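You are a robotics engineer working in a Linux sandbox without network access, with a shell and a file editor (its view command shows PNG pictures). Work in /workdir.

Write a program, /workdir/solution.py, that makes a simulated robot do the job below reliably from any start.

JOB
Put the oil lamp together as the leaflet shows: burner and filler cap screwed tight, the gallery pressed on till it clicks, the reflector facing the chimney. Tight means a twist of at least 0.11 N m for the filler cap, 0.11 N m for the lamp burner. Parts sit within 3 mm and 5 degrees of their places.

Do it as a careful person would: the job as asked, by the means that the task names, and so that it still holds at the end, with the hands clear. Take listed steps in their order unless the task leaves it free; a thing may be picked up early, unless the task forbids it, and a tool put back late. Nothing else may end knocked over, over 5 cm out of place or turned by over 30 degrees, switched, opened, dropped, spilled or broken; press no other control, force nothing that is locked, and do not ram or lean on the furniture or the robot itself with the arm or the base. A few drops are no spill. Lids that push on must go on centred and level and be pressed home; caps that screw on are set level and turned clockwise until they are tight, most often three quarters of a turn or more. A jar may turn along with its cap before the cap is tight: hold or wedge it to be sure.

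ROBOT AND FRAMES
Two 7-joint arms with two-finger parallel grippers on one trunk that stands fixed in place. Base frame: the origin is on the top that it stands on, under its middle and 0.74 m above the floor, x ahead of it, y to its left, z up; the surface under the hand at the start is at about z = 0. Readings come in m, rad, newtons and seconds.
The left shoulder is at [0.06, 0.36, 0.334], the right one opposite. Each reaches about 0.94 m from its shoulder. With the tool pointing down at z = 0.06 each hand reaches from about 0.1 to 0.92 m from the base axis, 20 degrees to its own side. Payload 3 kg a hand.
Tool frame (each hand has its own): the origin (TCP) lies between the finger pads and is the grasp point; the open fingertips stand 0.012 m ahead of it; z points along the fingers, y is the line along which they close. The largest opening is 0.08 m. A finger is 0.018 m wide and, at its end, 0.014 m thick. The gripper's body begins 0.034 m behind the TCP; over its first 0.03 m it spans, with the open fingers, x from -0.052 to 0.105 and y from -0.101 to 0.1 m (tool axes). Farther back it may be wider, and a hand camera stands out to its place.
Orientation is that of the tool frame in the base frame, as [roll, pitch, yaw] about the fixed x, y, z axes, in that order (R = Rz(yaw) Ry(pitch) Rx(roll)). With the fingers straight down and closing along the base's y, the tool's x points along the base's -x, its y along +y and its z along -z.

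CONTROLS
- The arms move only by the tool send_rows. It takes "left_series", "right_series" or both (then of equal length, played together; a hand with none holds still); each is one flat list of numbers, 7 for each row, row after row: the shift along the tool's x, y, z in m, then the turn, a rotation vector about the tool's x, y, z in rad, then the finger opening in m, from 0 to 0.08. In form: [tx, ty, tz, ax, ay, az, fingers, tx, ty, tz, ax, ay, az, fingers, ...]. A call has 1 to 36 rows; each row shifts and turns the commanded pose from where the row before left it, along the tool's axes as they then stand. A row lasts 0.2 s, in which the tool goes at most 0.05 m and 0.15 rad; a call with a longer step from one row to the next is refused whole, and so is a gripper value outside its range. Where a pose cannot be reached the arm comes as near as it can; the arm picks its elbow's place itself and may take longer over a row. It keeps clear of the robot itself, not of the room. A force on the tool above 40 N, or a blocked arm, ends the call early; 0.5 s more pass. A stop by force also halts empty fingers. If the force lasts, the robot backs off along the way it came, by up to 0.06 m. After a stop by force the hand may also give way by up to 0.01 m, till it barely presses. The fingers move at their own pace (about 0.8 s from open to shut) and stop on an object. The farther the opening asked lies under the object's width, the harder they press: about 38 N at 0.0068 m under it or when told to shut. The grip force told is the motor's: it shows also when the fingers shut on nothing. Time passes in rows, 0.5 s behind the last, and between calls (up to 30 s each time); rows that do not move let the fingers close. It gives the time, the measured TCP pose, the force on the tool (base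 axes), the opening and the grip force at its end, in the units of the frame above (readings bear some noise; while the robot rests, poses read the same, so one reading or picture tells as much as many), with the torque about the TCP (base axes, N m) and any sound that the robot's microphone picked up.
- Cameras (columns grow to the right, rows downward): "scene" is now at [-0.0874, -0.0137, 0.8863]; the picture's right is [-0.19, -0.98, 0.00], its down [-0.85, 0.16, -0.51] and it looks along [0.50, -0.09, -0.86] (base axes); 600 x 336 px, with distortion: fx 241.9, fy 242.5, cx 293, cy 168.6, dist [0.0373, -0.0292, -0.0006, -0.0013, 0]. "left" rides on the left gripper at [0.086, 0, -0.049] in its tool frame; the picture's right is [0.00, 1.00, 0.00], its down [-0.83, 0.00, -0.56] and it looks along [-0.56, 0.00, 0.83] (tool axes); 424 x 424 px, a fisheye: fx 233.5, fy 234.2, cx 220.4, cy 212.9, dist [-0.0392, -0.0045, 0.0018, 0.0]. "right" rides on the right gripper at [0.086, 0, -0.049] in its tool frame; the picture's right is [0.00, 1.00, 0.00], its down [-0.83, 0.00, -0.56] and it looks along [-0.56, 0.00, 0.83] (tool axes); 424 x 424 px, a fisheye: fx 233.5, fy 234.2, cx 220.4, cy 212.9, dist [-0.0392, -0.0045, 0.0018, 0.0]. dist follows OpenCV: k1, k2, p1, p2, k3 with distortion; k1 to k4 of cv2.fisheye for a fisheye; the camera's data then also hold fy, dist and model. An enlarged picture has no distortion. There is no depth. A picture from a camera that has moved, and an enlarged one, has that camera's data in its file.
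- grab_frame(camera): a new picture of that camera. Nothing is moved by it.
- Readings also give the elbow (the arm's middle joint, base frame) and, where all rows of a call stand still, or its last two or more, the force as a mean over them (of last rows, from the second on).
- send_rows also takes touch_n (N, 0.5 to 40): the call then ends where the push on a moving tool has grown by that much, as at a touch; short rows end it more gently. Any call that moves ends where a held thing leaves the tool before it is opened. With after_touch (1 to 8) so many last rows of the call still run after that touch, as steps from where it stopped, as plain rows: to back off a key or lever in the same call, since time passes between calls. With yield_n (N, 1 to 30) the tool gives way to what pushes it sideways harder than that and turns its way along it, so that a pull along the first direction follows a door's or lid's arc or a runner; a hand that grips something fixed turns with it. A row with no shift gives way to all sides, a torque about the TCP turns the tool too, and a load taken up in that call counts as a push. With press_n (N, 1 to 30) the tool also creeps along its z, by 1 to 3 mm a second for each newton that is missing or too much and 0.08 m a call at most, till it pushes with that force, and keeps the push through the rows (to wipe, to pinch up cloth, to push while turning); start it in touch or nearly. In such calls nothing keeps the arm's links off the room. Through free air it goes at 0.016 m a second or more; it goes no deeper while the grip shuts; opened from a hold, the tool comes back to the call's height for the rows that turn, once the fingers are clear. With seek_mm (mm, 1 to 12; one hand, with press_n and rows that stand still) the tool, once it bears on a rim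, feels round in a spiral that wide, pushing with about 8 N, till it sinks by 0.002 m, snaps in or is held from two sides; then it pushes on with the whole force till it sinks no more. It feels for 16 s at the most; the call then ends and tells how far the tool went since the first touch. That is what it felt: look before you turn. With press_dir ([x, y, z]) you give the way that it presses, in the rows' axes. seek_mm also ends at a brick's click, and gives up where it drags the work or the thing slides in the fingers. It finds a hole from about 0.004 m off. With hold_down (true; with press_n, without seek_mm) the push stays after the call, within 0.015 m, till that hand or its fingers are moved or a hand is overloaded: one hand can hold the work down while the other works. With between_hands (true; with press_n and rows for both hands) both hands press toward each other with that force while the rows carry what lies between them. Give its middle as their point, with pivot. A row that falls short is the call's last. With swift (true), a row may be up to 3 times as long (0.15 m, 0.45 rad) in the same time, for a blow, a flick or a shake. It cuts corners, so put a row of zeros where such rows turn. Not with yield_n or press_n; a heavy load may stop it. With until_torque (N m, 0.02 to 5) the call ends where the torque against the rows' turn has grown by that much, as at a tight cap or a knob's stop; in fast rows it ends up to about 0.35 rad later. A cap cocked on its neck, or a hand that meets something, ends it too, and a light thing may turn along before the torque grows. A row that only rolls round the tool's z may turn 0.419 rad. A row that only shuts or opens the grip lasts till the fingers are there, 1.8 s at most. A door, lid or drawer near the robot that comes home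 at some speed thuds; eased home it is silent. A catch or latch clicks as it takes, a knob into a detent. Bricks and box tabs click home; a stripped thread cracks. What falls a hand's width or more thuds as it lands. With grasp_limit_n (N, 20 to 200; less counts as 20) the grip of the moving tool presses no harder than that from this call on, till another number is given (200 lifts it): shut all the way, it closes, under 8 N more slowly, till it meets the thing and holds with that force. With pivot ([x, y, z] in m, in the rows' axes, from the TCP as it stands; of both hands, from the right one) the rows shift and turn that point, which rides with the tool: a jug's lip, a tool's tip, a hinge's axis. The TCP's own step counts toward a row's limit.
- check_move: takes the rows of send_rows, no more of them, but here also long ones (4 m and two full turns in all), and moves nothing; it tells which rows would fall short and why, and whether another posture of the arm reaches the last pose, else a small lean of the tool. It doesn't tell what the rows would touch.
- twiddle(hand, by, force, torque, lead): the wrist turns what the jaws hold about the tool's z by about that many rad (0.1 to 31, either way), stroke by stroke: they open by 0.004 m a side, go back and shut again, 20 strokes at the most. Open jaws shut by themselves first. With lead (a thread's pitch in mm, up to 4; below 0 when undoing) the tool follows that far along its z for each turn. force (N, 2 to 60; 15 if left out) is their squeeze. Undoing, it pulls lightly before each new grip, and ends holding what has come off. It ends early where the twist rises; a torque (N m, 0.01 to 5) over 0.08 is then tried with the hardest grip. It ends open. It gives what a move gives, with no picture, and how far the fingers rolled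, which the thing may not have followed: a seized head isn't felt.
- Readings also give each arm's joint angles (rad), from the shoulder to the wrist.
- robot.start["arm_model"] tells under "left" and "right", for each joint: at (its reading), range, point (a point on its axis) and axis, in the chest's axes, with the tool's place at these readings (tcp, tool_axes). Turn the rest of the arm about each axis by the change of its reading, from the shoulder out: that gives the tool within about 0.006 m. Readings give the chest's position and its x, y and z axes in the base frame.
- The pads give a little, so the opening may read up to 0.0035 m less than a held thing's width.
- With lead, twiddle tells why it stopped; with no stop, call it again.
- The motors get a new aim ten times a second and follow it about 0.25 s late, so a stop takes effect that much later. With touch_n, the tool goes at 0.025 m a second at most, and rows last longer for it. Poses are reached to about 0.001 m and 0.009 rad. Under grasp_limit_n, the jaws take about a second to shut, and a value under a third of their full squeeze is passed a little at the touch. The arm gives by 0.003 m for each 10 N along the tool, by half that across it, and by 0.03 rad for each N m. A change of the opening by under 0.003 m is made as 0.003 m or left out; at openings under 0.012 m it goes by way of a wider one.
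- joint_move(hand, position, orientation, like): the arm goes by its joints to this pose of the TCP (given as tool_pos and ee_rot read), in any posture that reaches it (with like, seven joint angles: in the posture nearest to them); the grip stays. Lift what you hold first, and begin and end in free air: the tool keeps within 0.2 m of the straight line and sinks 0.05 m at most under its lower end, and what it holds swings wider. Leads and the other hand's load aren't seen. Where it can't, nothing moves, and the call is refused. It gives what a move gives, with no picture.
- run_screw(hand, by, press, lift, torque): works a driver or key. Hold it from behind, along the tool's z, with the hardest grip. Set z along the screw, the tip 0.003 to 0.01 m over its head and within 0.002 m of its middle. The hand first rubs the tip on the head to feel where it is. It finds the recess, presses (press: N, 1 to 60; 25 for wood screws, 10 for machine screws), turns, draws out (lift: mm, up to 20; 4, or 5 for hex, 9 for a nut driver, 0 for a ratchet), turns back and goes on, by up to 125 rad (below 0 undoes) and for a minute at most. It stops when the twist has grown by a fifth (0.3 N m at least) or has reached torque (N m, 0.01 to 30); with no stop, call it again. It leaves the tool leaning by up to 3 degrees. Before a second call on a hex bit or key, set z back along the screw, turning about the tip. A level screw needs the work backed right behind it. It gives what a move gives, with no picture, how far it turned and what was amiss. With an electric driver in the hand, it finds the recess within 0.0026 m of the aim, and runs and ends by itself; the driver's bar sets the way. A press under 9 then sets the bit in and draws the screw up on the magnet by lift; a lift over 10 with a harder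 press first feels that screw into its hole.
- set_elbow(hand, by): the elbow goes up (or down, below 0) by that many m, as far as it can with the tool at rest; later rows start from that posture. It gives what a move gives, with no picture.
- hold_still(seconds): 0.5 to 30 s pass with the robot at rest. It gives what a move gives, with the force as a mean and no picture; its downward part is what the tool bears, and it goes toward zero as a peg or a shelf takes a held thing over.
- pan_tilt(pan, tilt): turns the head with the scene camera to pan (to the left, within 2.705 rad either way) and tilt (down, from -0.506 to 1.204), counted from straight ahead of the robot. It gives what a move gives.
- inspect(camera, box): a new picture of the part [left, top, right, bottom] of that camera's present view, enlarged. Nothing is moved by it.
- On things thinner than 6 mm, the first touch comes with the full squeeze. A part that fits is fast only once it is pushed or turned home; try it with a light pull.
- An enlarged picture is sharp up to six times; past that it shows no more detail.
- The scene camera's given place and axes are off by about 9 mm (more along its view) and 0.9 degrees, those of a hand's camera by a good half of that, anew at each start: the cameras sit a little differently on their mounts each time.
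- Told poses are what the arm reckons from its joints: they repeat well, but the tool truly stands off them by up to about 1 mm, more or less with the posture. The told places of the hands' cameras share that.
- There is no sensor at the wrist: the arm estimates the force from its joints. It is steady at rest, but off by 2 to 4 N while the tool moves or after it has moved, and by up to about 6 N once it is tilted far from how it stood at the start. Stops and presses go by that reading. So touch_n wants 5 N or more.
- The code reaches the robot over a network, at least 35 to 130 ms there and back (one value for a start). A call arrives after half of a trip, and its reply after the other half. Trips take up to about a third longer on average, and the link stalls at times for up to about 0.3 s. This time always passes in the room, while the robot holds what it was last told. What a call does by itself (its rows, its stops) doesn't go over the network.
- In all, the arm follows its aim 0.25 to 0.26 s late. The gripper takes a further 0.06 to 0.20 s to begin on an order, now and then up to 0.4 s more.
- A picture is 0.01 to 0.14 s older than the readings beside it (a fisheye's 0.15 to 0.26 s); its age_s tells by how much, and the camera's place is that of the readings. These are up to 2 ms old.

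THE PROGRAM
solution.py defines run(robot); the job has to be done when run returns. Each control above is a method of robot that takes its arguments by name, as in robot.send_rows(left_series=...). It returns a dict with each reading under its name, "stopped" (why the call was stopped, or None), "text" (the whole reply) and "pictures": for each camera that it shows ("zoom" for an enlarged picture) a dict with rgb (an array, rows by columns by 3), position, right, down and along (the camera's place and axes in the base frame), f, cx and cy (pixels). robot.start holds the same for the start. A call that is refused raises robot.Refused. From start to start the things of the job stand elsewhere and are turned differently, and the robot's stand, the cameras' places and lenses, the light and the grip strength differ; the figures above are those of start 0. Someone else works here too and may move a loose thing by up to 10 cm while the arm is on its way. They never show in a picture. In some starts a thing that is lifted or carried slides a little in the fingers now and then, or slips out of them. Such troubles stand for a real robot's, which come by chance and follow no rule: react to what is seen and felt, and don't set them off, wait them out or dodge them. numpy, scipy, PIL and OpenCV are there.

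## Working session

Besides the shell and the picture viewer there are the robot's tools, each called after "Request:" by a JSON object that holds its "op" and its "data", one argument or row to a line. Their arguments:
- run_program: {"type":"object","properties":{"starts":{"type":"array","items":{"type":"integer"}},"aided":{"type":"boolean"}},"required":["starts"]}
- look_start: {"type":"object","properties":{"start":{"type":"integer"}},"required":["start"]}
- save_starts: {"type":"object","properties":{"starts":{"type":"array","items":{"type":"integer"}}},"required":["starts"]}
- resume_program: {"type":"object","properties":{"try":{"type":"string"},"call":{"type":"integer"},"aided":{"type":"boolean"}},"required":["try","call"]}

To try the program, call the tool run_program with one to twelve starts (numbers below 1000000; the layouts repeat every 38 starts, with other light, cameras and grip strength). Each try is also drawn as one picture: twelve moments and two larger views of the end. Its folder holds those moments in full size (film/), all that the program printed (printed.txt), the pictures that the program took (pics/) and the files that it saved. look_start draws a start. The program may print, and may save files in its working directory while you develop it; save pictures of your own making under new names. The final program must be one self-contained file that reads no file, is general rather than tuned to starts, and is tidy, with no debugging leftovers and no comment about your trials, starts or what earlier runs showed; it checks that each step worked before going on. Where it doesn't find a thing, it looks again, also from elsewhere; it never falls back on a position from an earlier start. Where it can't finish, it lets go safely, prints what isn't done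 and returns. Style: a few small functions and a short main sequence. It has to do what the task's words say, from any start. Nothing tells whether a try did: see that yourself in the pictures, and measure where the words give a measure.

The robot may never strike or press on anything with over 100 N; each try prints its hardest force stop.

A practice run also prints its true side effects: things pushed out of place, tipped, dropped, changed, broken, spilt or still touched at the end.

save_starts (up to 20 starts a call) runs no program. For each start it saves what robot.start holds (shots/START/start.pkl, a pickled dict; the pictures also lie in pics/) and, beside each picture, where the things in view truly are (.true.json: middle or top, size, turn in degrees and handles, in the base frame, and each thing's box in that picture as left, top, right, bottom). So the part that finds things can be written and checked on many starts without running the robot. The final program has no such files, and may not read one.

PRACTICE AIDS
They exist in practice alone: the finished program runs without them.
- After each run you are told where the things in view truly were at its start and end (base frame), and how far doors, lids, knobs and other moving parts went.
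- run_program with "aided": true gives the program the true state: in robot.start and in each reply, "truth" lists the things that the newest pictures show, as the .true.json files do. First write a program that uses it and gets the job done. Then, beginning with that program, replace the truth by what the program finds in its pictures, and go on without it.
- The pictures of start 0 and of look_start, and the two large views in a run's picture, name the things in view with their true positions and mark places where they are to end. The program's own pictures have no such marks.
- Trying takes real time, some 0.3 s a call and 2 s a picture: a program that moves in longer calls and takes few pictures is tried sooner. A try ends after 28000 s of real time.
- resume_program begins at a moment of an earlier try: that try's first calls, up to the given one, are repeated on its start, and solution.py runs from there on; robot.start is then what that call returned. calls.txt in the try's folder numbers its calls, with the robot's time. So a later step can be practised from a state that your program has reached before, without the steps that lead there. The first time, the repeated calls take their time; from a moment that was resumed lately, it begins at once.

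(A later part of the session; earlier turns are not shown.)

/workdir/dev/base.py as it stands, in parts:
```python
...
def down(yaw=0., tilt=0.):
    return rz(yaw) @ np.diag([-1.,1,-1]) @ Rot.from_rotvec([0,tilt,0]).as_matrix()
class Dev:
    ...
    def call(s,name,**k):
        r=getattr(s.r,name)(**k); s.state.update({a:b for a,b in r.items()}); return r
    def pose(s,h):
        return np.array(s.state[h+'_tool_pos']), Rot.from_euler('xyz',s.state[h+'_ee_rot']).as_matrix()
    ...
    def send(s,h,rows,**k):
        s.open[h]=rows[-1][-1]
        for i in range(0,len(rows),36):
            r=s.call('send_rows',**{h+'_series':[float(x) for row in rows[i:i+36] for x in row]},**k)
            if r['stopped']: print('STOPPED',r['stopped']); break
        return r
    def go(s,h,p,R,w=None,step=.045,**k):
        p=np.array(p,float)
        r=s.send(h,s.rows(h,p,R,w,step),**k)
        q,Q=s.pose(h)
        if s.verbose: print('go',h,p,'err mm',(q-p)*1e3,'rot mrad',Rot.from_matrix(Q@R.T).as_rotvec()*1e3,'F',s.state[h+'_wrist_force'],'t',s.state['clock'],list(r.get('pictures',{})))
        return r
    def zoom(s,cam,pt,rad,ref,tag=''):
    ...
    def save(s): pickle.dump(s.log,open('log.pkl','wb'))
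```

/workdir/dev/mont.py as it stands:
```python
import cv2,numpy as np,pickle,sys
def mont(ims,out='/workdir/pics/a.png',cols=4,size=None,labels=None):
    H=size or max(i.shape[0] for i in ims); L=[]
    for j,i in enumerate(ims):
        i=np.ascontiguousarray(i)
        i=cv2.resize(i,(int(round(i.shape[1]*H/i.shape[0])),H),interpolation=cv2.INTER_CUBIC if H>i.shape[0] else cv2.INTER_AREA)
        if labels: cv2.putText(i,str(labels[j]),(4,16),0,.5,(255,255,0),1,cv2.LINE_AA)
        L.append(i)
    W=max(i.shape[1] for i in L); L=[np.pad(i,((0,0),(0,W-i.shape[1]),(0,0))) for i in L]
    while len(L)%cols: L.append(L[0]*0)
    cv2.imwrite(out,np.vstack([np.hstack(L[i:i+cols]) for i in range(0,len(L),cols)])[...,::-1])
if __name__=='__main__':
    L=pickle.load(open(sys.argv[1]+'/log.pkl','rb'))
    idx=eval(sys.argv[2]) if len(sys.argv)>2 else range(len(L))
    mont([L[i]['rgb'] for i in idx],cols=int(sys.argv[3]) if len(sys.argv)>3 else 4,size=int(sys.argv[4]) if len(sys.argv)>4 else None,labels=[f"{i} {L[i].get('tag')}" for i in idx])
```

```bash
cd /workdir; cat > dev/meas.py <<'EOF'
# dev tool: bundle fit of circles / lines to edges
import pickle,numpy as np,cv2
from scipy.spatial.transform import Rotation as Rot
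from scipy.optimize import least_squares
from scipy.ndimage import map_coordinates
np.set_printoptions(precision=3,suppress=True,linewidth=170)
def cam(z,d):
    C=np.c_[z['right'],z['down'],z['along']]; C=Rot.from_matrix(C).as_matrix()
    return np.array(z['position'])*1e3+C@d[:3], C@Rot.from_rotvec(d[3:6]*1e-3).as_matrix()
def proj(z,d,P):
    p,C=cam(z,d); c=(P-p)@C
    return np.stack([z['cx']+z['f']*c[...,0]/c[...,2],z['cy']+z['f']*c[...,1]/c[...,2]],-1)
def circle(c,r,n=72,a0=0,a1=2*np.pi):
    a=np.linspace(a0,a1,n,endpoint=False)
    return np.c_[c[0]+r*np.cos(a),c[1]+r*np.sin(a),np.full(n,c[2])],np.c_[-np.sin(a),np.cos(a),0*a]
def prep(z,s=1.):
    im=np.sqrt(z['rgb'].astype(np.float32)+4)
    g=cv2.GaussianBlur(im,(0,0),s)
    return cv2.Sobel(g,cv2.CV_32F,1,0)/8,cv2.Sobel(g,cv2.CV_32F,0,1)/8
def strength(G,uv,n):
    m=uv.astype(np.float32).reshape(-1,1,2); k=len(m); W=1000; pad=(-k)%W
    m=np.concatenate([m,np.zeros((pad,1,2),np.float32)]).reshape(-1,W,2)
    gx=cv2.remap(G[0],m,None,cv2.INTER_LINEAR).reshape(-1,3)[:k].reshape(*uv.shape[:-1],3); gy=cv2.remap(G[1],m,None,cv2.INTER_LINEAR).reshape(-1,3)[:k].reshape(*uv.shape[:-1],3)
    a=np.linalg.norm(gx*n[...,:1]+gy*n[...,1:],axis=-1); b=np.linalg.norm(gx*n[...,1:]-gy*n[...,:1],axis=-1)
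    return np.maximum(a-b,0)
def normals(z,d,P,T):
    u=proj(z,d,P); t=proj(z,d,P+T*.1)-u; t/=np.linalg.norm(t,axis=1,keepdims=True)
    return u,np.c_[t[:,1],-t[:,0]]
def shift(z,d,P,T,R):
    u,n=normals(z,d,P,T); G=prep(z,1.5)
    s=np.stack(np.meshgrid(np.arange(-R,R+1,1.5),np.arange(-R,R+1,1.5)),-1).reshape(-1,2)
    v=strength(G,u[None]+s[:,None],n[None]); sc=(v/(v+.15)).mean(1)
    return s[sc.argmax()]
def assoc(z,d,P,T,w,sh=0):
    u,n=normals(z,d,P,T); u=u+sh
    if 'G' not in z: z['G']=prep(z)
    o=np.arange(-w,w+.01,.1)
    v=strength(z['G'],u[:,None]+o[None,:,None]*n[:,None],n[:,None]); k=v.argmax(1); s=v.max(1)
    ok=(k>0)&(k<len(o)-1)&(s>.06)&(u>3).all(1)&(u<420).all(1)
    return u+o[k,None]*n,n,ok*s/(s+.2)
def draw(z,d,Ps,scale=2):
    im=cv2.resize(z['rgb'],None,fx=scale,fy=scale,interpolation=cv2.INTER_CUBIC)
    for P in Ps:
        for u in proj(z,d,P): cv2.circle(im,tuple(np.round(((u+.5)*scale-.5)*16).astype(int)),12,(0,255,255),-1,cv2.LINE_AA,4)
    return im
EOF
cat > dev/m1.py <<'EOF'
from meas import *
from mont import mont
L=pickle.load(open('/workdir/runs/007_start30/log.pkl','rb'))
V=[z for z in L if z['tag'] in('collar','font')]
names='x y ang dn zc rco rci zt rto rti zn rno rni'.split()
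def model(g):
    x,y,ang,dn,zc,rco,rci,zt,rto,rti,zn,rno,rni=g
    nx,ny=x+dn*np.cos(ang*1e-2),y+dn*np.sin(ang*1e-2)
    cs=[circle((x,y,zc),rco),circle((x,y,zc),rci),circle((x,y,zt),rto,40),circle((x,y,zt),rti,40),circle((nx,ny,zn),rno),circle((nx,ny,zn),rni)]
    return np.vstack([c[0] for c in cs]),np.vstack([c[1] for c in cs])
x=np.r_[229,70,-157,56,80,16,10,112,5.7,4,76,11,7.5,np.zeros(12)]
D=lambda x,z: x[13:19] if z['cam']=='left' else x[19:25]
x0=x.copy()
for it,w in enumerate([5,5,4,3,3,2,2,2,1.5,1.5]):
    P,T=model(x[:13]); A=[]
    for z in V:
        if it<3:
            sh=np.zeros((len(P),2)); R=z['f']/150*9
            for sl in (slice(0,144),slice(144,224),slice(224,368)):
                sh[sl]=shift(z,D(x,z),P[sl],T[sl],R if it==0 else R/3)
        else: sh=0
        A.append(assoc(z,D(x,z),P,T,w*(1 if z['tag']=='collar' else .6),sh))
    def res(x):
        P,T=model(x[:13])
        return np.concatenate([((proj(z,D(x,z),P)-e)*n).sum(1)*wt for z,(e,n,wt) in zip(V,A)]+[(x[13:]/np.tile([5,5,5,8,8,8],2))*.3,[(x[7]-112)*3]])
    r=least_squares(res,x,loss='soft_l1',f_scale=.4); x=r.x
    print(it,np.sqrt((r.fun**2).mean()))
print(dict(zip(names,x[:13].round(2).tolist()))); print(x[13:19],x[19:])
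pickle.dump({'left':x[13:19],'right':x[19:]},open('cal30.pkl','wb'))
P,T=model(x[:13])
mont([draw(z,D(x,z),[P]) for z in V if z['tag']=='collar'][:6],cols=3,size=600)
for z,(e,n,wt) in zip(V,A):
    J=n*wt[:,None]; rr=((proj(z,D(x,z),P)-e)*n).sum(1)*wt
    print(z['cam'],z['tag'],round(z['f']),np.linalg.lstsq(J,rr)[0]*150/z['f'])
EOF
cd dev && time python3 m1.py
```

```text
0 1.372969045741704
1 0.6701650246874704
2 0.5814758467719625
3 0.5593962119771142
4 0.5587302513415021
5 0.494164765629408
6 0.48669177281852627
7 0.4864986702556872
8 0.4141755688740894
9 0.4023918829902226
{'x': 222.67, 'y': 70.35, 'ang': -157.72, 'dn': 57.89, 'zc': 77.73, 'rco': 16.55, 'rci': 10.29, 'zt': 111.97, 'rto': 4.03, 'rti': 4.02, 'zn': 77.59, 'rno': 11.4, 'rni': 7.82}
[ 2.859 -0.973  5.252  8.149  1.982  0.841] [ 0.318  2.614  0.461 -4.892  7.15  -0.197]
right font 275 [-0.098  0.242]
right collar 560 [-0.134  0.181]
right font 272 [0.038 0.036]
right collar 488 [ 0.025 -0.108]
right font 188 [0.062 0.174]
right collar 358 [-0.11   0.087]
right font 222 [ 0.191 -0.097]
right collar 434 [ 0.198 -0.224]
left font 275 [0.247 0.122]
left collar 556 [0.162 0.023]
left font 269 [0.004 0.12 ]
left collar 630 [-0.071 -0.007]
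left font 190 [-0.015  0.041]
left collar 422 [-0.15  -0.019]
left font 220 [0.011 0.041]
left collar 487 [-0.096 -0.05 ]
left font 270 [0.129 0.087]
left collar 616 [-0.008 -0.047]
left font 204 [0.087 0.108]
left collar 374 [-0.017 -0.002]
real	0m6.295s
user	0m9.097s
sys	0m0.468s
```

View /workdir/pics/a.png

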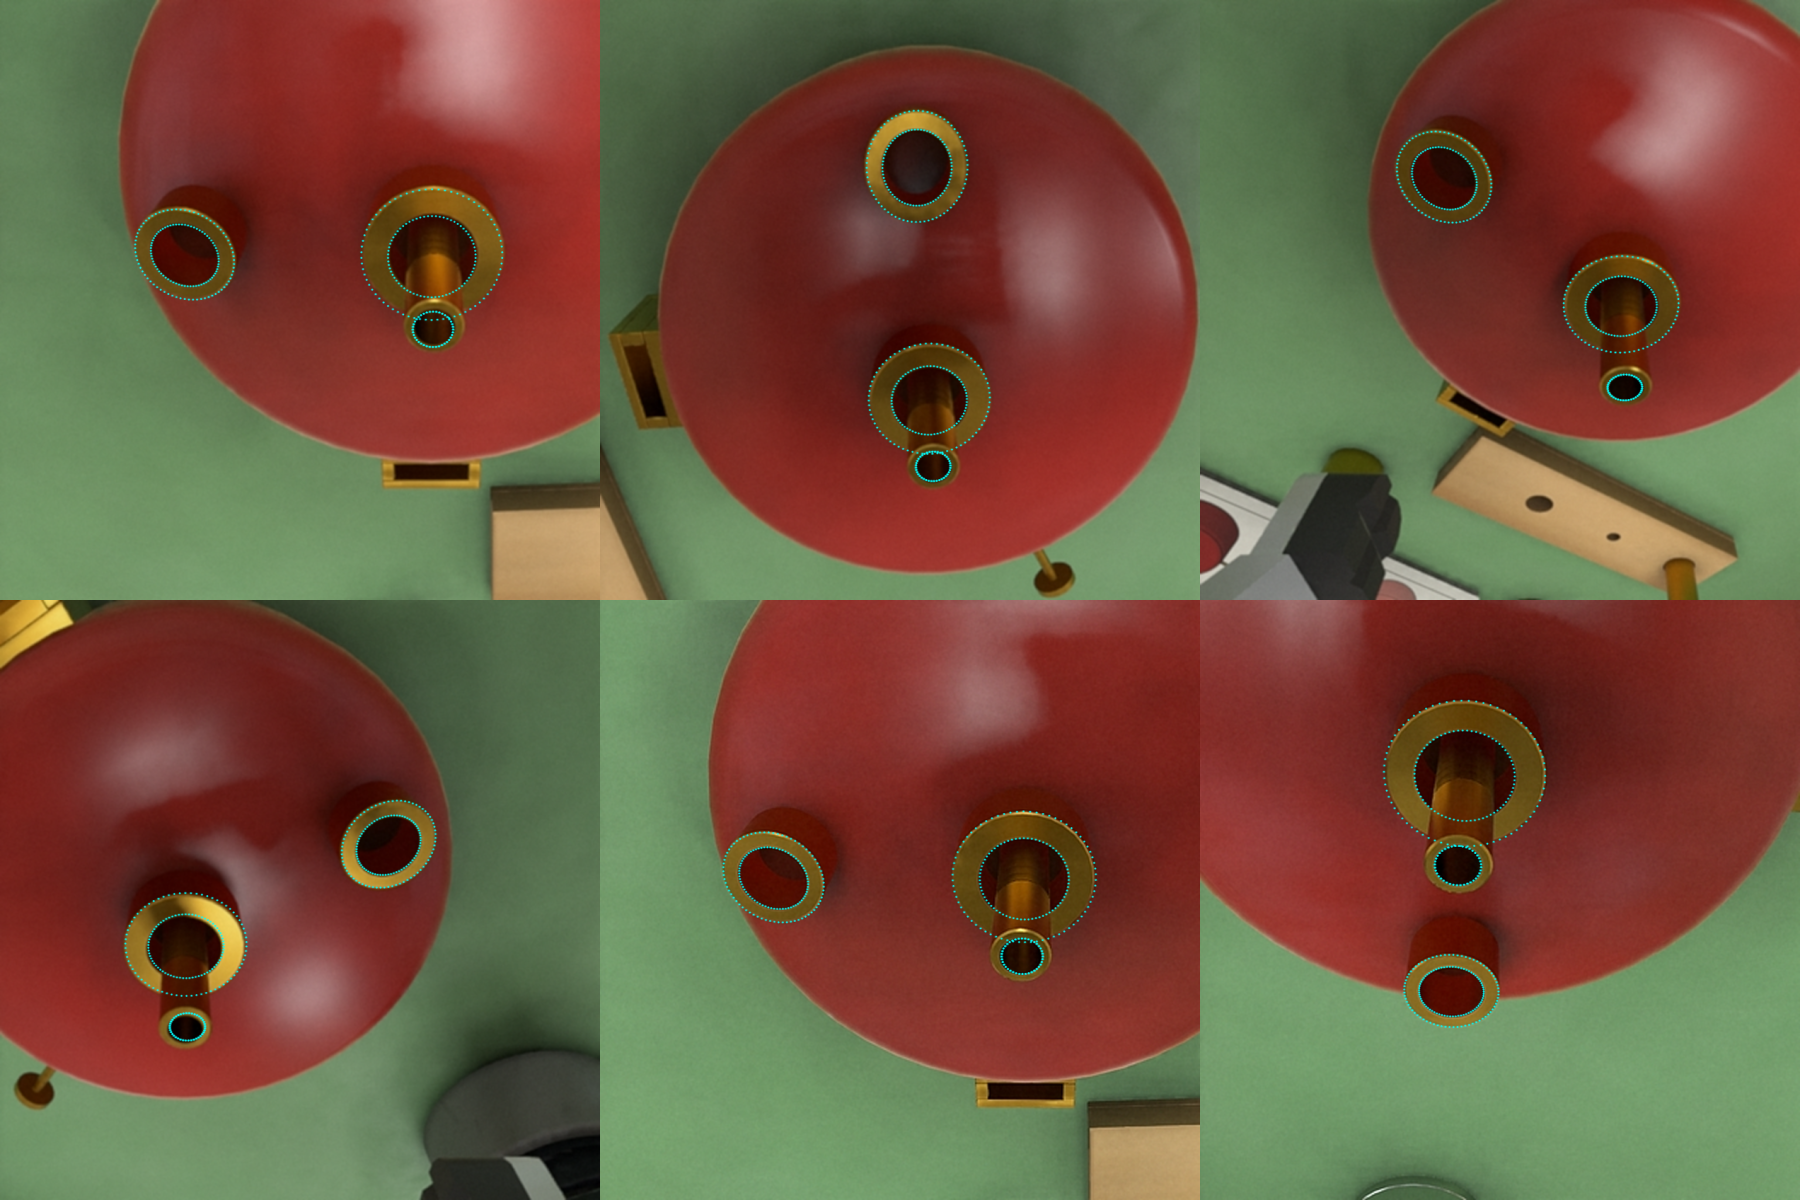

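```bash
cd /workdir; grep -A12 -e '--- 15 ' alltruth.txt | cut -c1-75;  python3 - <<'EOF'
import pickle,numpy as np,cv2
from dev.mont import mont
ims=[]
for s in (0,1,15,20,28,33):
    p=pickle.load(open(f'shots/{s}/start.pkl','rb'))['pictures']['scene']
    X,Y=np.meshgrid(np.arange(1.1,-.4,-.004),np.arange(1.1,-1.1,-.004),indexing='ij')
    c=(np.stack([X,Y,0*X],-1)-p['position'])@np.c_[p['right'],p['down'],p['along']]
    x,y=c[...,0]/c[...,2],c[...,1]/c[...,2]; r2=x*x+y*y; k=1+p['dist'][0]*r2+p['dist'][1]*r2*r2
    im=cv2.remap(p['rgb'],(p['cx']+p['f']*x*k).astype('f4'),(p['cy']+p['fy']*y*k).astype('f4'),1)
    for v in (-.8,-.4,0,.4,.8):
        cv2.line(im,(int((1.1-v)/.004),0),(int((1.1-v)/.004),999),(255,255,0),1); cv2.line(im,(0,int((1.1-v)/.004)),(999,int((1.1-v)/.004)),(255,255,0),1)
    ims.append(im)
mont(ims,cols=3)
EOF
```

```text
--- 15 [0.409, 0.4152, 0.3725] [0.5574, 0.0459, 0.3489] [0.225, 1.166] [-0.
    chimney gallery [0.441, -0.007, 0.013] [0.058, 0.058, 0.026] 89.0 0 [0.
    filler cap [0.343, 0.268, 0.013] [0.032, 0.032, 0.026] 115.0 0 [0.0, 0.
    filler sieve [0.445, 0.289, 0.011] [0.022, 0.022, 0.022] 155.0 0 [0.0, 
    flame spreader [0.19, 0.411, 0.014] [0.018, 0.018, 0.028] -108.0 0 [0.0
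    glass chimney [0.173, -0.175, 0.075] [0.07, 0.067, 0.15] -39.0 0 [0.0, 
    lamp burner [0.229, 0.326, 0.022] [0.046, 0.046, 0.044] -178.0 0 [0.0, 
    lamp leaflet [0.652, 0.21, 0.133] [0.42, 0.193, 0.265] -94.0 0 [0.0, 0.
    lamp parts rack [0.396, 0.469, 0.008] [0.19, 0.06, 0.016] -96.0 0 [0.0,
    lamp reflector [0.335, -0.129, 0.097] [0.1, 0.009, 0.185] -61.0 1 [0.00
    oil lamp font [0.182, 0.072, 0.056] [0.179, 0.174, 0.112] -24.0 0 [0.0,
    round wick [0.403, 0.539, 0.045] [0.019, 0.019, 0.082] -96.0 0 [0.004, 
    slotted block [0.338, -0.128, 0.018] [0.09, 0.07, 0.036] -61.0 0 [0.0, 
```

View /workdir/pics/a.png

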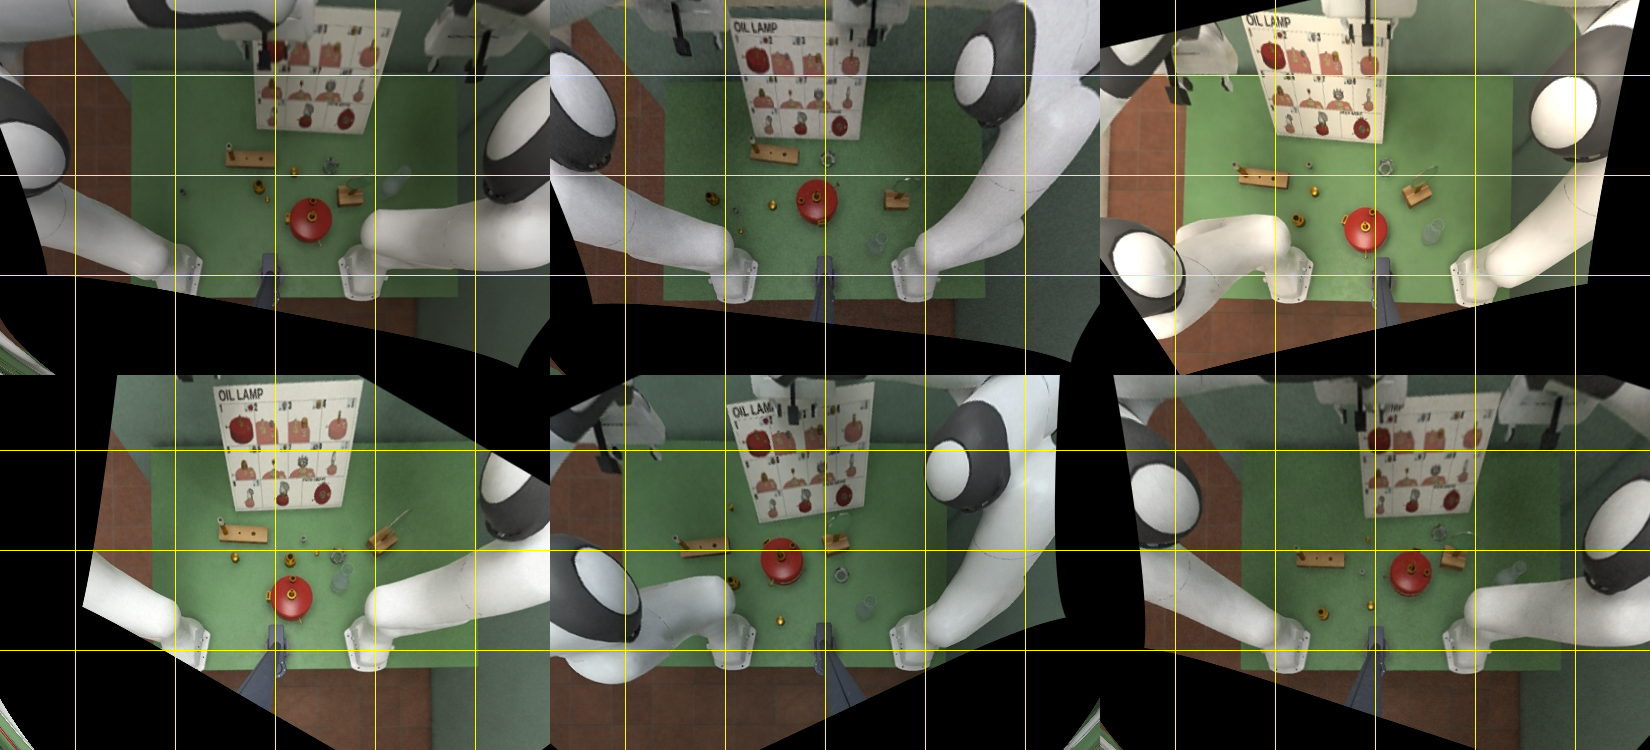

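```bash
cd /workdir; grep -A12 -e '--- 13 ' alltruth.txt | cut -c1-75; cat > dev/e3.py <<'EOF'
import sys; sys.path.insert(0,'/workdir/dev')
from base import *
def run(robot):
    d=Dev(robot); T={t['name']:np.array(t['centre']) for t in robot.start['truth']}
    other={'left':'right','right':'left'}; S={'left':1,'right':-1}
    def shot(h,items,full=False):
        d.call('hold_still',seconds=.7)
        g=robot.grab_frame(camera=h)['pictures'][h]
        if full: d.log.append(dict(g,tag='full'))
        for tag,pt,rad in items: d.zoom(h,pt,rad,g,tag)
    def jm(h,p,R,like=None):
        k={} if like is None else {'like':like}
        t=d.state['clock']
        r=d.call('joint_move',hand=h,position=list(map(float,p)),orientation=Rot.from_matrix(R).as_euler('xyz').tolist(),**k)
        print('jm',h,r['clock']-t,r[h+'_tool_pos'],r[h+'_joint angles'],r['stopped'])
    for h in S: jm(h,[.5,.18*S[h],.42],down(0),[.39*S[h]*S[h],0,0,1.7,0,1.4,.39])
    r=d.call('pan_tilt',pan=0,tilt=1.15); print(list(r.get('pictures',{})))
    shot('scene',[],True)
    p,R=d.pose('left')
    rows=[[*(R.T@([.26,.33,.3]-p)),0,0,0,.08],[0,0,.28,0,0,0,.08],[0,0,-.28,0,0,0,.08]]
    r=robot.check_move(left_series=[float(x) for row in rows for x in row]); print(r)
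    rows=[[*(R.T@([.4,.13,.3]-p)),0,0,1,.08],[0,0,.28,0,0,0,.08],[0,0,-.28,0,0,0,.08]]
    r=robot.check_move(left_series=[float(x) for row in rows for x in row]); print(r)
    rows=[[*(R.T@([.05,.1,.3]-p)),0,0,0,.08],[0,0,.28,0,0,0,.08],[0,0,-.28,0,0,0,.08]]
    r=robot.check_move(left_series=[float(x) for row in rows for x in row]); print(r)
    for h in S: d.go(h,[.42,.45*S[h],.35],down(0))
    # calibrate both
    F=np.array([.288,.018,0])
    for h in S:
        for yaw,hz in ((0,.2),(-1.5*S[h],.2),(-.7*S[h],.15),(-2.6*S[h],.17)):
            d.go(h,[F[0],F[1],hz],down(yaw)); shot(h,[('collar',[F[0],F[1]+.025,.09],.065)])
        d.go(h,[F[0],F[1],.3],down(-1.3*S[h])); d.go(h,[.42,.45*S[h],.35],down(0))
    for n,h,gz,w,rad,yaw in (('filler sieve','left',.019,.022,.025,0),('flame spreader','left',.022,.018,.025,0),('filler cap','left',.018,.032,.028,1.57),('lamp burner','left',.036,.031,.04,0),('round wick','left',.075,.019,.055,0),
                      ('chimney gallery','right',.0145,.054,.04,1.57),('glass chimney','right',.138,.04,.095,0)):
        o=other[h]; P=T[n]; s=S[h]
        d.go(h,[P[0],P[1],.3],down(yaw),w=min(.08,w+.025)); d.go(h,[P[0],P[1],gz+.05],down(yaw)); d.go(h,[P[0],P[1],gz],down(yaw),step=.01,touch_n=10)
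        r=d.send(h,[[0]*6+[0]],grasp_limit_n=20); print(n,r[h+'_width'],r[h+'_grasp_force'])
        dz=P[2]-gz
        d.go(h,[P[0],P[1],.35],down(yaw)); shot(h,[('own '+n,[P[0],P[1],.35+dz],rad)],n=='filler cap')
        H=np.array([.36,.1*s,.33])
        d.go(h,H,down(-s*1.571))
        Ro=down(s*1.571,0)@Rot.from_rotvec([0,-.973,0]).as_matrix()
        c=H+[0,-s*(.19 if rad<.05 else .24),dz]
        d.go(o,c-Ro@[.086,0,-.049],Ro)
        shot(o,[('side '+n,H+[0,0,dz],rad)]+([('hand',H+[0,0,.04],.12)] if n=='filler cap' else []))
        if n=='filler cap':
            d.go(h,H+[0,.06,0],down(0)); shot(o,[('hand',H+[0,.06,.04],.13)]); d.go(h,H,down(-s*1.571))
        R2=down(-s*1.571)@Rot.from_rotvec([0,-.8,0]).as_matrix()
        d.go(h,H+[0,0,dz]+R2[:,2]*dz,R2); shot(o,[('below '+n,H+[0,0,dz],rad)])
        d.go(h,H,down(-s*1.571)); d.go(o,[.42,.45*S[o],.38],down(0))
        d.go(h,[P[0],P[1],.35],down(yaw)); d.go(h,[P[0],P[1],gz+.03],down(yaw)); d.go(h,[P[0],P[1],gz+.0005],down(yaw),step=.01,touch_n=8)
        d.send(h,[[0]*6+[min(.08,w+.02)]]); d.go(h,[P[0],P[1],.3],down(yaw))
        d.go(h,[.42,.45*s,.35],down(0))
        d.save()
EOF
cp dev/e3.py solution.py; python3 -c "
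import sys;sys.path.insert(0,'dev')
from base import *
R=down(1.571)@Rot.from_rotvec([0,-.973,0]).as_matrix(); print(R@[-.5625,0,.8268], R[:,2])"
```

```text
--- 13 [0.4921, 0.2911, 0.3172] [0.6168, -0.1803, 0.3366] [0.044, 1.105] [-
    chimney gallery [0.272, -0.15, 0.013] [0.058, 0.058, 0.026] 57.0 0 [0.0
    filler cap [0.367, 0.179, 0.013] [0.032, 0.032, 0.026] 149.0 0 [0.0, 0.
    filler sieve [0.461, 0.296, 0.011] [0.022, 0.022, 0.022] -144.0 0 [0.0,
    flame spreader [0.543, 0.251, 0.014] [0.018, 0.018, 0.028] 100.0 0 [0.0
    glass chimney [0.224, -0.273, 0.075] [0.07, 0.067, 0.15] 35.0 0 [0.0, 0
    lamp burner [0.268, 0.465, 0.022] [0.046, 0.046, 0.044] 48.0 0 [0.0, 0.
    lamp leaflet [0.587, -0.105, 0.133] [0.42, 0.193, 0.265] -91.0 0 [0.0, 
    lamp parts rack [0.284, 0.225, 0.008] [0.19, 0.06, 0.016] -87.0 0 [0.0,
    lamp reflector [0.403, -0.257, 0.097] [0.1, 0.009, 0.185] -74.0 1 [0.00
    oil lamp font [0.298, 0.01, 0.056] [0.179, 0.174, 0.112] 82.0 0 [0.0, 0
    round wick [0.28, 0.295, 0.045] [0.019, 0.019, 0.082] -87.0 0 [0.004, 0
    slotted block [0.406, -0.256, 0.018] [0.09, 0.07, 0.036] -74.0 0 [0.0, 
[-0.0002  1.     -0.0004] [-0.0002  0.8266 -0.5628]
```

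```bash
cd /workdir; cat > dev/truth.py <<'EOF'
import json,numpy as np
def truth(s):
    T={}
    for c in ['scene','left','right']:
        for t in json.load(open(f'/workdir/shots/{s}/pics/000_{c}.true.json'))['things']: T[t['name']]=t
    return T
PARTS=['filler sieve','filler cap','round wick','lamp burner','flame spreader','chimney gallery','glass chimney','lamp reflector']
EOF
cd dev; python3 - <<'EOF'
from truth import *
for s in range(38):
    T=truth(s); o=[]
    for n in PARTS:
        if n not in T: o.append('    ?     '); continue
        p=np.array(T[n]['centre'][:2]); dl,dr=np.hypot(*(p-[.06,.36])),np.hypot(*(p-[.06,-.36]))
        near=min(np.hypot(*(p-T[m]['centre'][:2]))-r for m,r in (('oil lamp font',.075),('glass chimney',.035),('lamp reflector',.04),('round wick',.01)) if m!=n)
        o.append('%2d/%2d%s%3d '%(dl*100,dr*100,'*' if min(dl,dr)<.27 else ' ',near*1000))
    print('%2d'%s,' '.join(o))
EOF
```

```text
 0 27/75 222  57/44 136  45/64 313  42/49 142  42/44 107  70/39 102  85/28 101  71/25*106 
 1 21/74*243  28/61 115  46/77 258  27/84 251  13/70*255  56/54 117  55/17*167  69/25*172 
 2 13/59*262  57/75 211  35/66 257  48/63 130  26/63* 91  39/35 136  75/23*104  74/37 109 
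 3 13/62*147  39/75 182  21/74*277  23/48*212      ?      82/36 123  63/16*129  66/32 134 
 4 34/47  65  58/51  73  40/78 305  30/55 119  44/55  64  39/36  77  59/17*163  71/32 168 
 5 50/62 156  36/61 125  36/82 337  20/60*169  19/69*185  51/20*169  68/27 111  73/42 116 
 6 43/72 175  45/27  95  26/73*282  23/58*150  17/58*178  65/18*108  85/25*147  71/31 152 
 7 36/38 127  45/65  97  34/65 247  19/69*143  21/62*127  51/23*120  80/19* 80  80/30  85 
 8 36/71 130  26/88*110  29/80 219  20/72* 96  42/62  68  50/32 125  49/22*267  65/34 258 
 9 34/45 116  69/47  95  42/71 261  29/57 180  31/42 181  47/28  96  70/18*160  82/37 165 
10 16/55*280  29/42 159  30/68 238  33/79 103  40/37  47  58/20* 76  47/29  86  68/33 120 
11 14/58*262  17/56*218  28/70 348  40/76 114  48/56 112  43/48 131  70/20*156  61/49 220 
12 14/63*112  42/54  93  22/72*336  20/52*231  32/46 123  33/39 155  80/28  77  69/29  82 
13 40/76 171  35/62 107  22/69*210  23/85*160  49/77 256  55/29  87  65/18*139  70/35 144 
14 48/82 184  48/24*125  28/74 335  26/55*177  56/55 120  59/49  79  66/18*132  71/34 137 
15 39/75 243  29/68 178  38/96 441  17/70*183  13/78*238  52/51 121  54/21*128  56/35 133 
16 45/93 168  19/52*181  27/83 271  42/75 201  34/84  57  67/36  87  60/21*234  66/49 244 
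17 26/88* 69  49/63 216  25/80*256  38/91 130  46/85 221  45/49 101  57/19*161  56/38 166 
18 17/69*179  46/71 141  34/82 285  25/60*133  27/70 111  40/33 167  72/23*231  70/49 176 
19     ?      31/89  87  22/83*277  15/56*129  45/55  65  48/26*166  63/30 107  54/43 112 
20 59/44 179  36/60  94  43/68 297  50/41  90  60/37 115  67/32  86  62/21*126  84/35 204 
21 54/46 110  50/87 190  31/74 421  26/61*120  33/47 152  43/50 195  62/34 106  76/41 111 
22 51/63  91  32/39 244  27/65 222  24/49*185  30/86 196  47/26*205  71/20*129  65/35 101 
23 39/32 227  47/73 169  35/58 212  48/62 128      ?      51/28 100  65/18*127  74/33 104 
24     ?      27/45 196  29/76 263  16/67*138  41/66 139  51/20*242  71/23*108  61/34 113 
25 48/48  71  16/56*171  43/68 258  35/55 115  42/54 122  57/18*111  59/45 154  67/25*179 
26 14/68* 84  45/57 155  33/83 237  21/82*125  24/76* 86  38/36  95  55/19*253  61/44 258 
27 22/49*195  27/46 133  27/66 273  46/63 185  62/39 108  66/15* 80  77/16*111  77/30 116 
28 18/80*172  19/53*146  36/95 294  18/73*123  47/86 214  48/36  78  51/22*244  53/46 156 
29 24/71*252  36/75 184  47/62 233  41/50 113  36/46  92  68/42 132  82/18*202  83/40 207 
30 19/71*132  49/56 142  33/69 161  48/75 133  27/83 167  56/23*106  85/38 141  67/29 146 
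31 54/78 181  35/47  83  36/66 252  47/74 115  25/51*161  69/32  83  52/19*131  78/27 221 
32 43/68 167  13/60*199  27/71 292  27/47 180  17/66*102  36/39 114  66/25*100  77/36 105 
33 39/48 106  35/40 120  31/72 347  16/57*227  49/54 132  73/42  83  87/24*166  72/30 113 
34 16/55*274  49/25*162  29/72 237  27/45 193  37/75  71  58/15*119  73/17*140  69/34 145 
35 31/60 128  26/46*165  31/82 333  41/79 125  25/54*168  67/17*152  46/28 166  65/36 124 
36 44/80 127  26/78* 87  31/72 184  12/72*179  56/33  45  48/36 112  75/19*110  64/28 115 
37 21/68* 58  42/64 138  25/75*243  19/56*119  36/69 129  51/24*125  66/22*102  70/35 107 
```

```bash
cd /workdir; python3 - <<'EOF'
s=open('dev/e3.py').read()
s=s.replace("F=np.array([.288,.018,0])","F=np.array([.214,-.151,0])").replace("[F[0],F[1]+.025,.09]","[F[0]+.025,F[1],.09]")
s=s.replace("d.go(h,[F[0],F[1],hz],down(yaw)); shot","d.go(h,[F[0]+.04,F[1]+.03,hz+.02],down(yaw)); shot")
s=s.replace("d.go(h,[F[0],F[1],.3],down(-1.3*S[h]))","d.go(h,[F[0]+.04,F[1]+.03,.33],down(-1.3*S[h]))")
s=s.replace("    for h in S:\n        for yaw,hz","    for h in S:\n        d.go(h,[F[0]+.04,F[1]+.03,.33],down(0))\n        for yaw,hz")
s=s.replace("('filler cap','left',.018,.032,.028,1.57)","('filler cap','left',.018,.032,.028,0)").replace("('flame spreader','left',.022,.018,.025,0)","('flame spreader','left',.022,.018,.025,-1.2)").replace("('chimney gallery','right',.0145,.054,.04,1.57)","('chimney gallery','right',.0145,.054,.04,1.9)")
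open('dev/e3.py','w').write(s)
EOF
cp dev/e3.py solution.py
```

```text
(no output)
```

Request:
{"op": "run_program", "data": {
  "starts": [0],
  "aided": true
}}

```text
start 0: the program ran to its end; ended at 350 s after 229 calls; force stops 0; side effects: none; picture: runs/008_start0/film.png
truly, at the start (base frame, m): oil lamp font middle [0.204, -0.143, 0.056], turned -4.0 degrees; filler sieve middle [0.33, 0.34, 0.011], turned -90.0 degrees; round wick middle [0.462, 0.148, 0.045], turned -91.0 degrees; flame spreader middle [0.298, 0.013, 0.014], turned -99.0 degrees; glass chimney middle [0.333, -0.447, 0.075], turned 83.0 degrees; lamp reflector middle [0.311, -0.307, 0.097], turned -85.0 degrees; filler cap middle [0.41, -0.093, 0.013], turned -134.0 degrees; lamp burner middle [0.35, 0.045, 0.022], turned -83.0 degrees; chimney gallery middle [0.435, -0.236, 0.013], turned 94.0 degrees; lamp parts rack middle [0.461, 0.078, 0.008], turned -91.0 degrees; lamp leaflet middle [0.673, -0.159, 0.133], turned -92.0 degrees; slotted block middle [0.314, -0.306, 0.018], turned -85.0 degrees
truly, at the end (base frame, m): oil lamp font middle [0.204, -0.143, 0.056], turned -4.0 degrees; filler sieve middle [0.329, 0.34, 0.011], turned -90.0 degrees; round wick middle [0.462, 0.149, 0.045], turned -91.0 degrees; flame spreader middle [0.298, 0.012, 0.014], turned -99.0 degrees; glass chimney middle [0.333, -0.447, 0.075], turned 83.0 degrees; lamp reflector middle [0.311, -0.307, 0.097], turned -85.0 degrees; filler cap middle [0.409, -0.093, 0.013], turned -134.0 degrees; lamp burner middle [0.351, 0.045, 0.022], turned -83.0 degrees; chimney gallery middle [0.435, -0.235, 0.013], turned 94.0 degrees; slotted block middle [0.314, -0.306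, 0.018], turned -85.0 degrees
058, 0.026], 'yaw': 94.0, 'tilt': 0, 'foot_top_z': [0.0, 0.026]}, {'name': 'lamp leaflet', 'centre': [0.673, -0.159, 0.133], 'size': [0.42, 0.193, 0.265], 'yaw': -92.0, 'tilt': 0, 'foot_top_z': [0.0, 0.265]}, {'name': 'lamp parts rack', 'centre': [0.461, 0.078, 0.008], 'size': [0.19, 0.06, 0.016], 'yaw': -91.0, 'tilt': 0, 'foot_top_z': [0.0, 0.016]}], 'pictures': {}}
{'stopped': None, 'text': "left hand would fall short: row 2 (row 2: the arm would meet the robot's body; short by 0.025 m and 0.0 rad; another posture of the arm reaches the last pose)", 'left hand would fall short': "row 2 (row 2: the arm would meet the robot's body; short by 0.025 m and 0.0 rad; another posture of the arm reaches the last pose)", 'truth': [{'name': 'oil lamp font', 'centre': [0.204, -0.143, 0.056], 'size': [0.179, 0.174, 0.112], 'yaw': -4.0, 'tilt': 0, 'foot_top_z': [0.0, 0.112]}, {'name': 'filler sieve', 'centre': [0.33, 0.34, 0.011], 'size': [0.022, 0.022, 0.022], 'yaw': -90.0, 'tilt': 0, 'foot_top_z': [0.0, 0.022]}, {'name': 'round wick', 'centre': [0.462, 0.148, 0.045], 'size': [0.019, 0.019, 0.082], 'yaw': -91.0, 'tilt': 0, 'foot_top_z': [0.004, 0.086]}, {'name': 'flame spreader', 'centre': [0.298, 0.013, 0.014], 'size': [0.018, 0.018, 0.028], 'yaw': -99.0, 'tilt': 0, 'foot_top_z': [0.0, 0.028]}, {'name': 'glass chimney', 'centre': [0.333, -0.447, 0.075], 'size': [0.07, 0.067, 0.15], 'yaw': 83.0, 'tilt': 0, 'foot_top_z': [0.0, 0.15]}, {'name': 'lamp reflector', 'centre': [0.311, -0.307, 0.097], 'size': [0.1, 0.009, 0.185], 'yaw': -85.0, 'tilt': 1, 'foot_top_z': [0.004, 0.189]}, {'name': 'filler cap', 'centre': [0.41, -0.093, 0.013], 'size': [0.032, 0.032, 0.026], 'yaw': -134.0, 'tilt': 0, 'foot_top_z': [0.0, 0.026]}, {'name': 'lamp burner', 'centre': [0.35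, 0.045, 0.022], 'size': [0.046, 0.046, 0.044], 'yaw': -83.0, 'tilt': 0, 'foot_top_z': [0.0, 0.044]}, {'name': 'chimney gallery', 'centre': [0.435, -0.236, 0.013], 'size': [0.058, 0.058, 0.026], 'yaw': 94.0, 'tilt': 0, 'foot_top_z': [0.0, 0.026]}, {'name': 'lamp leaflet', 'centre': [0.673, -0.159, 0.133], 'size': [0.42, 0.193, 0.265], 'yaw': -92.0, 'tilt': 0, 'foot_top_z': [0.0, 0.265]}, {'name': 'lamp parts rack', 'centre': [0.461, 0.078, 0.008], 'size': [0.19, 0.06, 0.016], 'yaw': -91.0, 'tilt': 0, 'foot_top_z': [0.0, 0.016]}], 'pictures': {}}
filler sieve 0.0209 18.1
flame spreader 0.0173 17.5
filler cap 0.0313 19.2
lamp burner 0.045 17.5
round wick 0.0194 18.9
chimney gallery 0.0565 19.5
glass chimney 0.0421 18.6
```

```bash
cd /workdir; grep -v "^{" runs/008_start0/printed.txt | cut -c1-250; grep -o "'text': [^{]*'truth" runs/008_start0/printed.txt | cut -c1-260; python3 - <<'EOF'
import pickle
L=pickle.load(open('runs/008_start0/log.pkl','rb'))
print([(i,z['tag']) for i,z in enumerate(L)])
EOF
python3 dev/mont.py runs/008_start0 "range(9,33)" 6 320
```

```text
jm left 1.4 [0.5001, 0.1808, 0.4199] [0.363, -0.267, 0.021, 2.136, 0.007, 1.272, 0.382] None
jm right 1.9 [0.4999, -0.1797, 0.4197] [0.36, -0.267, 0.026, 2.135, 0.007, 1.274, 0.384] None
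[]
filler sieve 0.0209 18.1
flame spreader 0.0173 17.5
filler cap 0.0313 19.2
lamp burner 0.045 17.5
round wick 0.0194 18.9
chimney gallery 0.0565 19.5
glass chimney 0.0421 18.6
'text': "left hand would fall short: row 2, 3 (row 2: the arm would meet the robot's body; short by 0.261 m and 0.0 rad; another posture of the arm reaches the last pose)", 'left hand would fall short': "row 2, 3 (row 2: the arm would meet the robot's body; sh
'text': 'every row is in reach', 'every row is in reach': '', 'truth
'text': "left hand would fall short: row 2 (row 2: the arm would meet the robot's body; short by 0.025 m and 0.0 rad; another posture of the arm reaches the last pose)", 'left hand would fall short': "row 2 (row 2: the arm would meet the robot's body; short by
[(0, 'full'), (1, 'collar'), (2, 'collar'), (3, 'collar'), (4, 'collar'), (5, 'collar'), (6, 'collar'), (7, 'collar'), (8, 'collar'), (9, 'own filler sieve'), (10, 'side filler sieve'), (11, 'below filler sieve'), (12, 'own flame spreader'), (13, 'side flame spreader'), (14, 'below flame spreader'), (15, 'full'), (16, 'own filler cap'), (17, 'side filler cap'), (18, 'hand'), (19, 'hand'), (20, 'below filler cap'), (21, 'own lamp burner'), (22, 'side lamp burner'), (23, 'below lamp burner'), (24, 'own round wick'), (25, 'side round wick'), (26, 'below round wick'), (27, 'own chimney gallery'), (28, 'side chimney gallery'), (29, 'below chimney gallery'), (30, 'own glass chimney'), (31, 'side glass chimney'), (32, 'below glass chimney')]
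```

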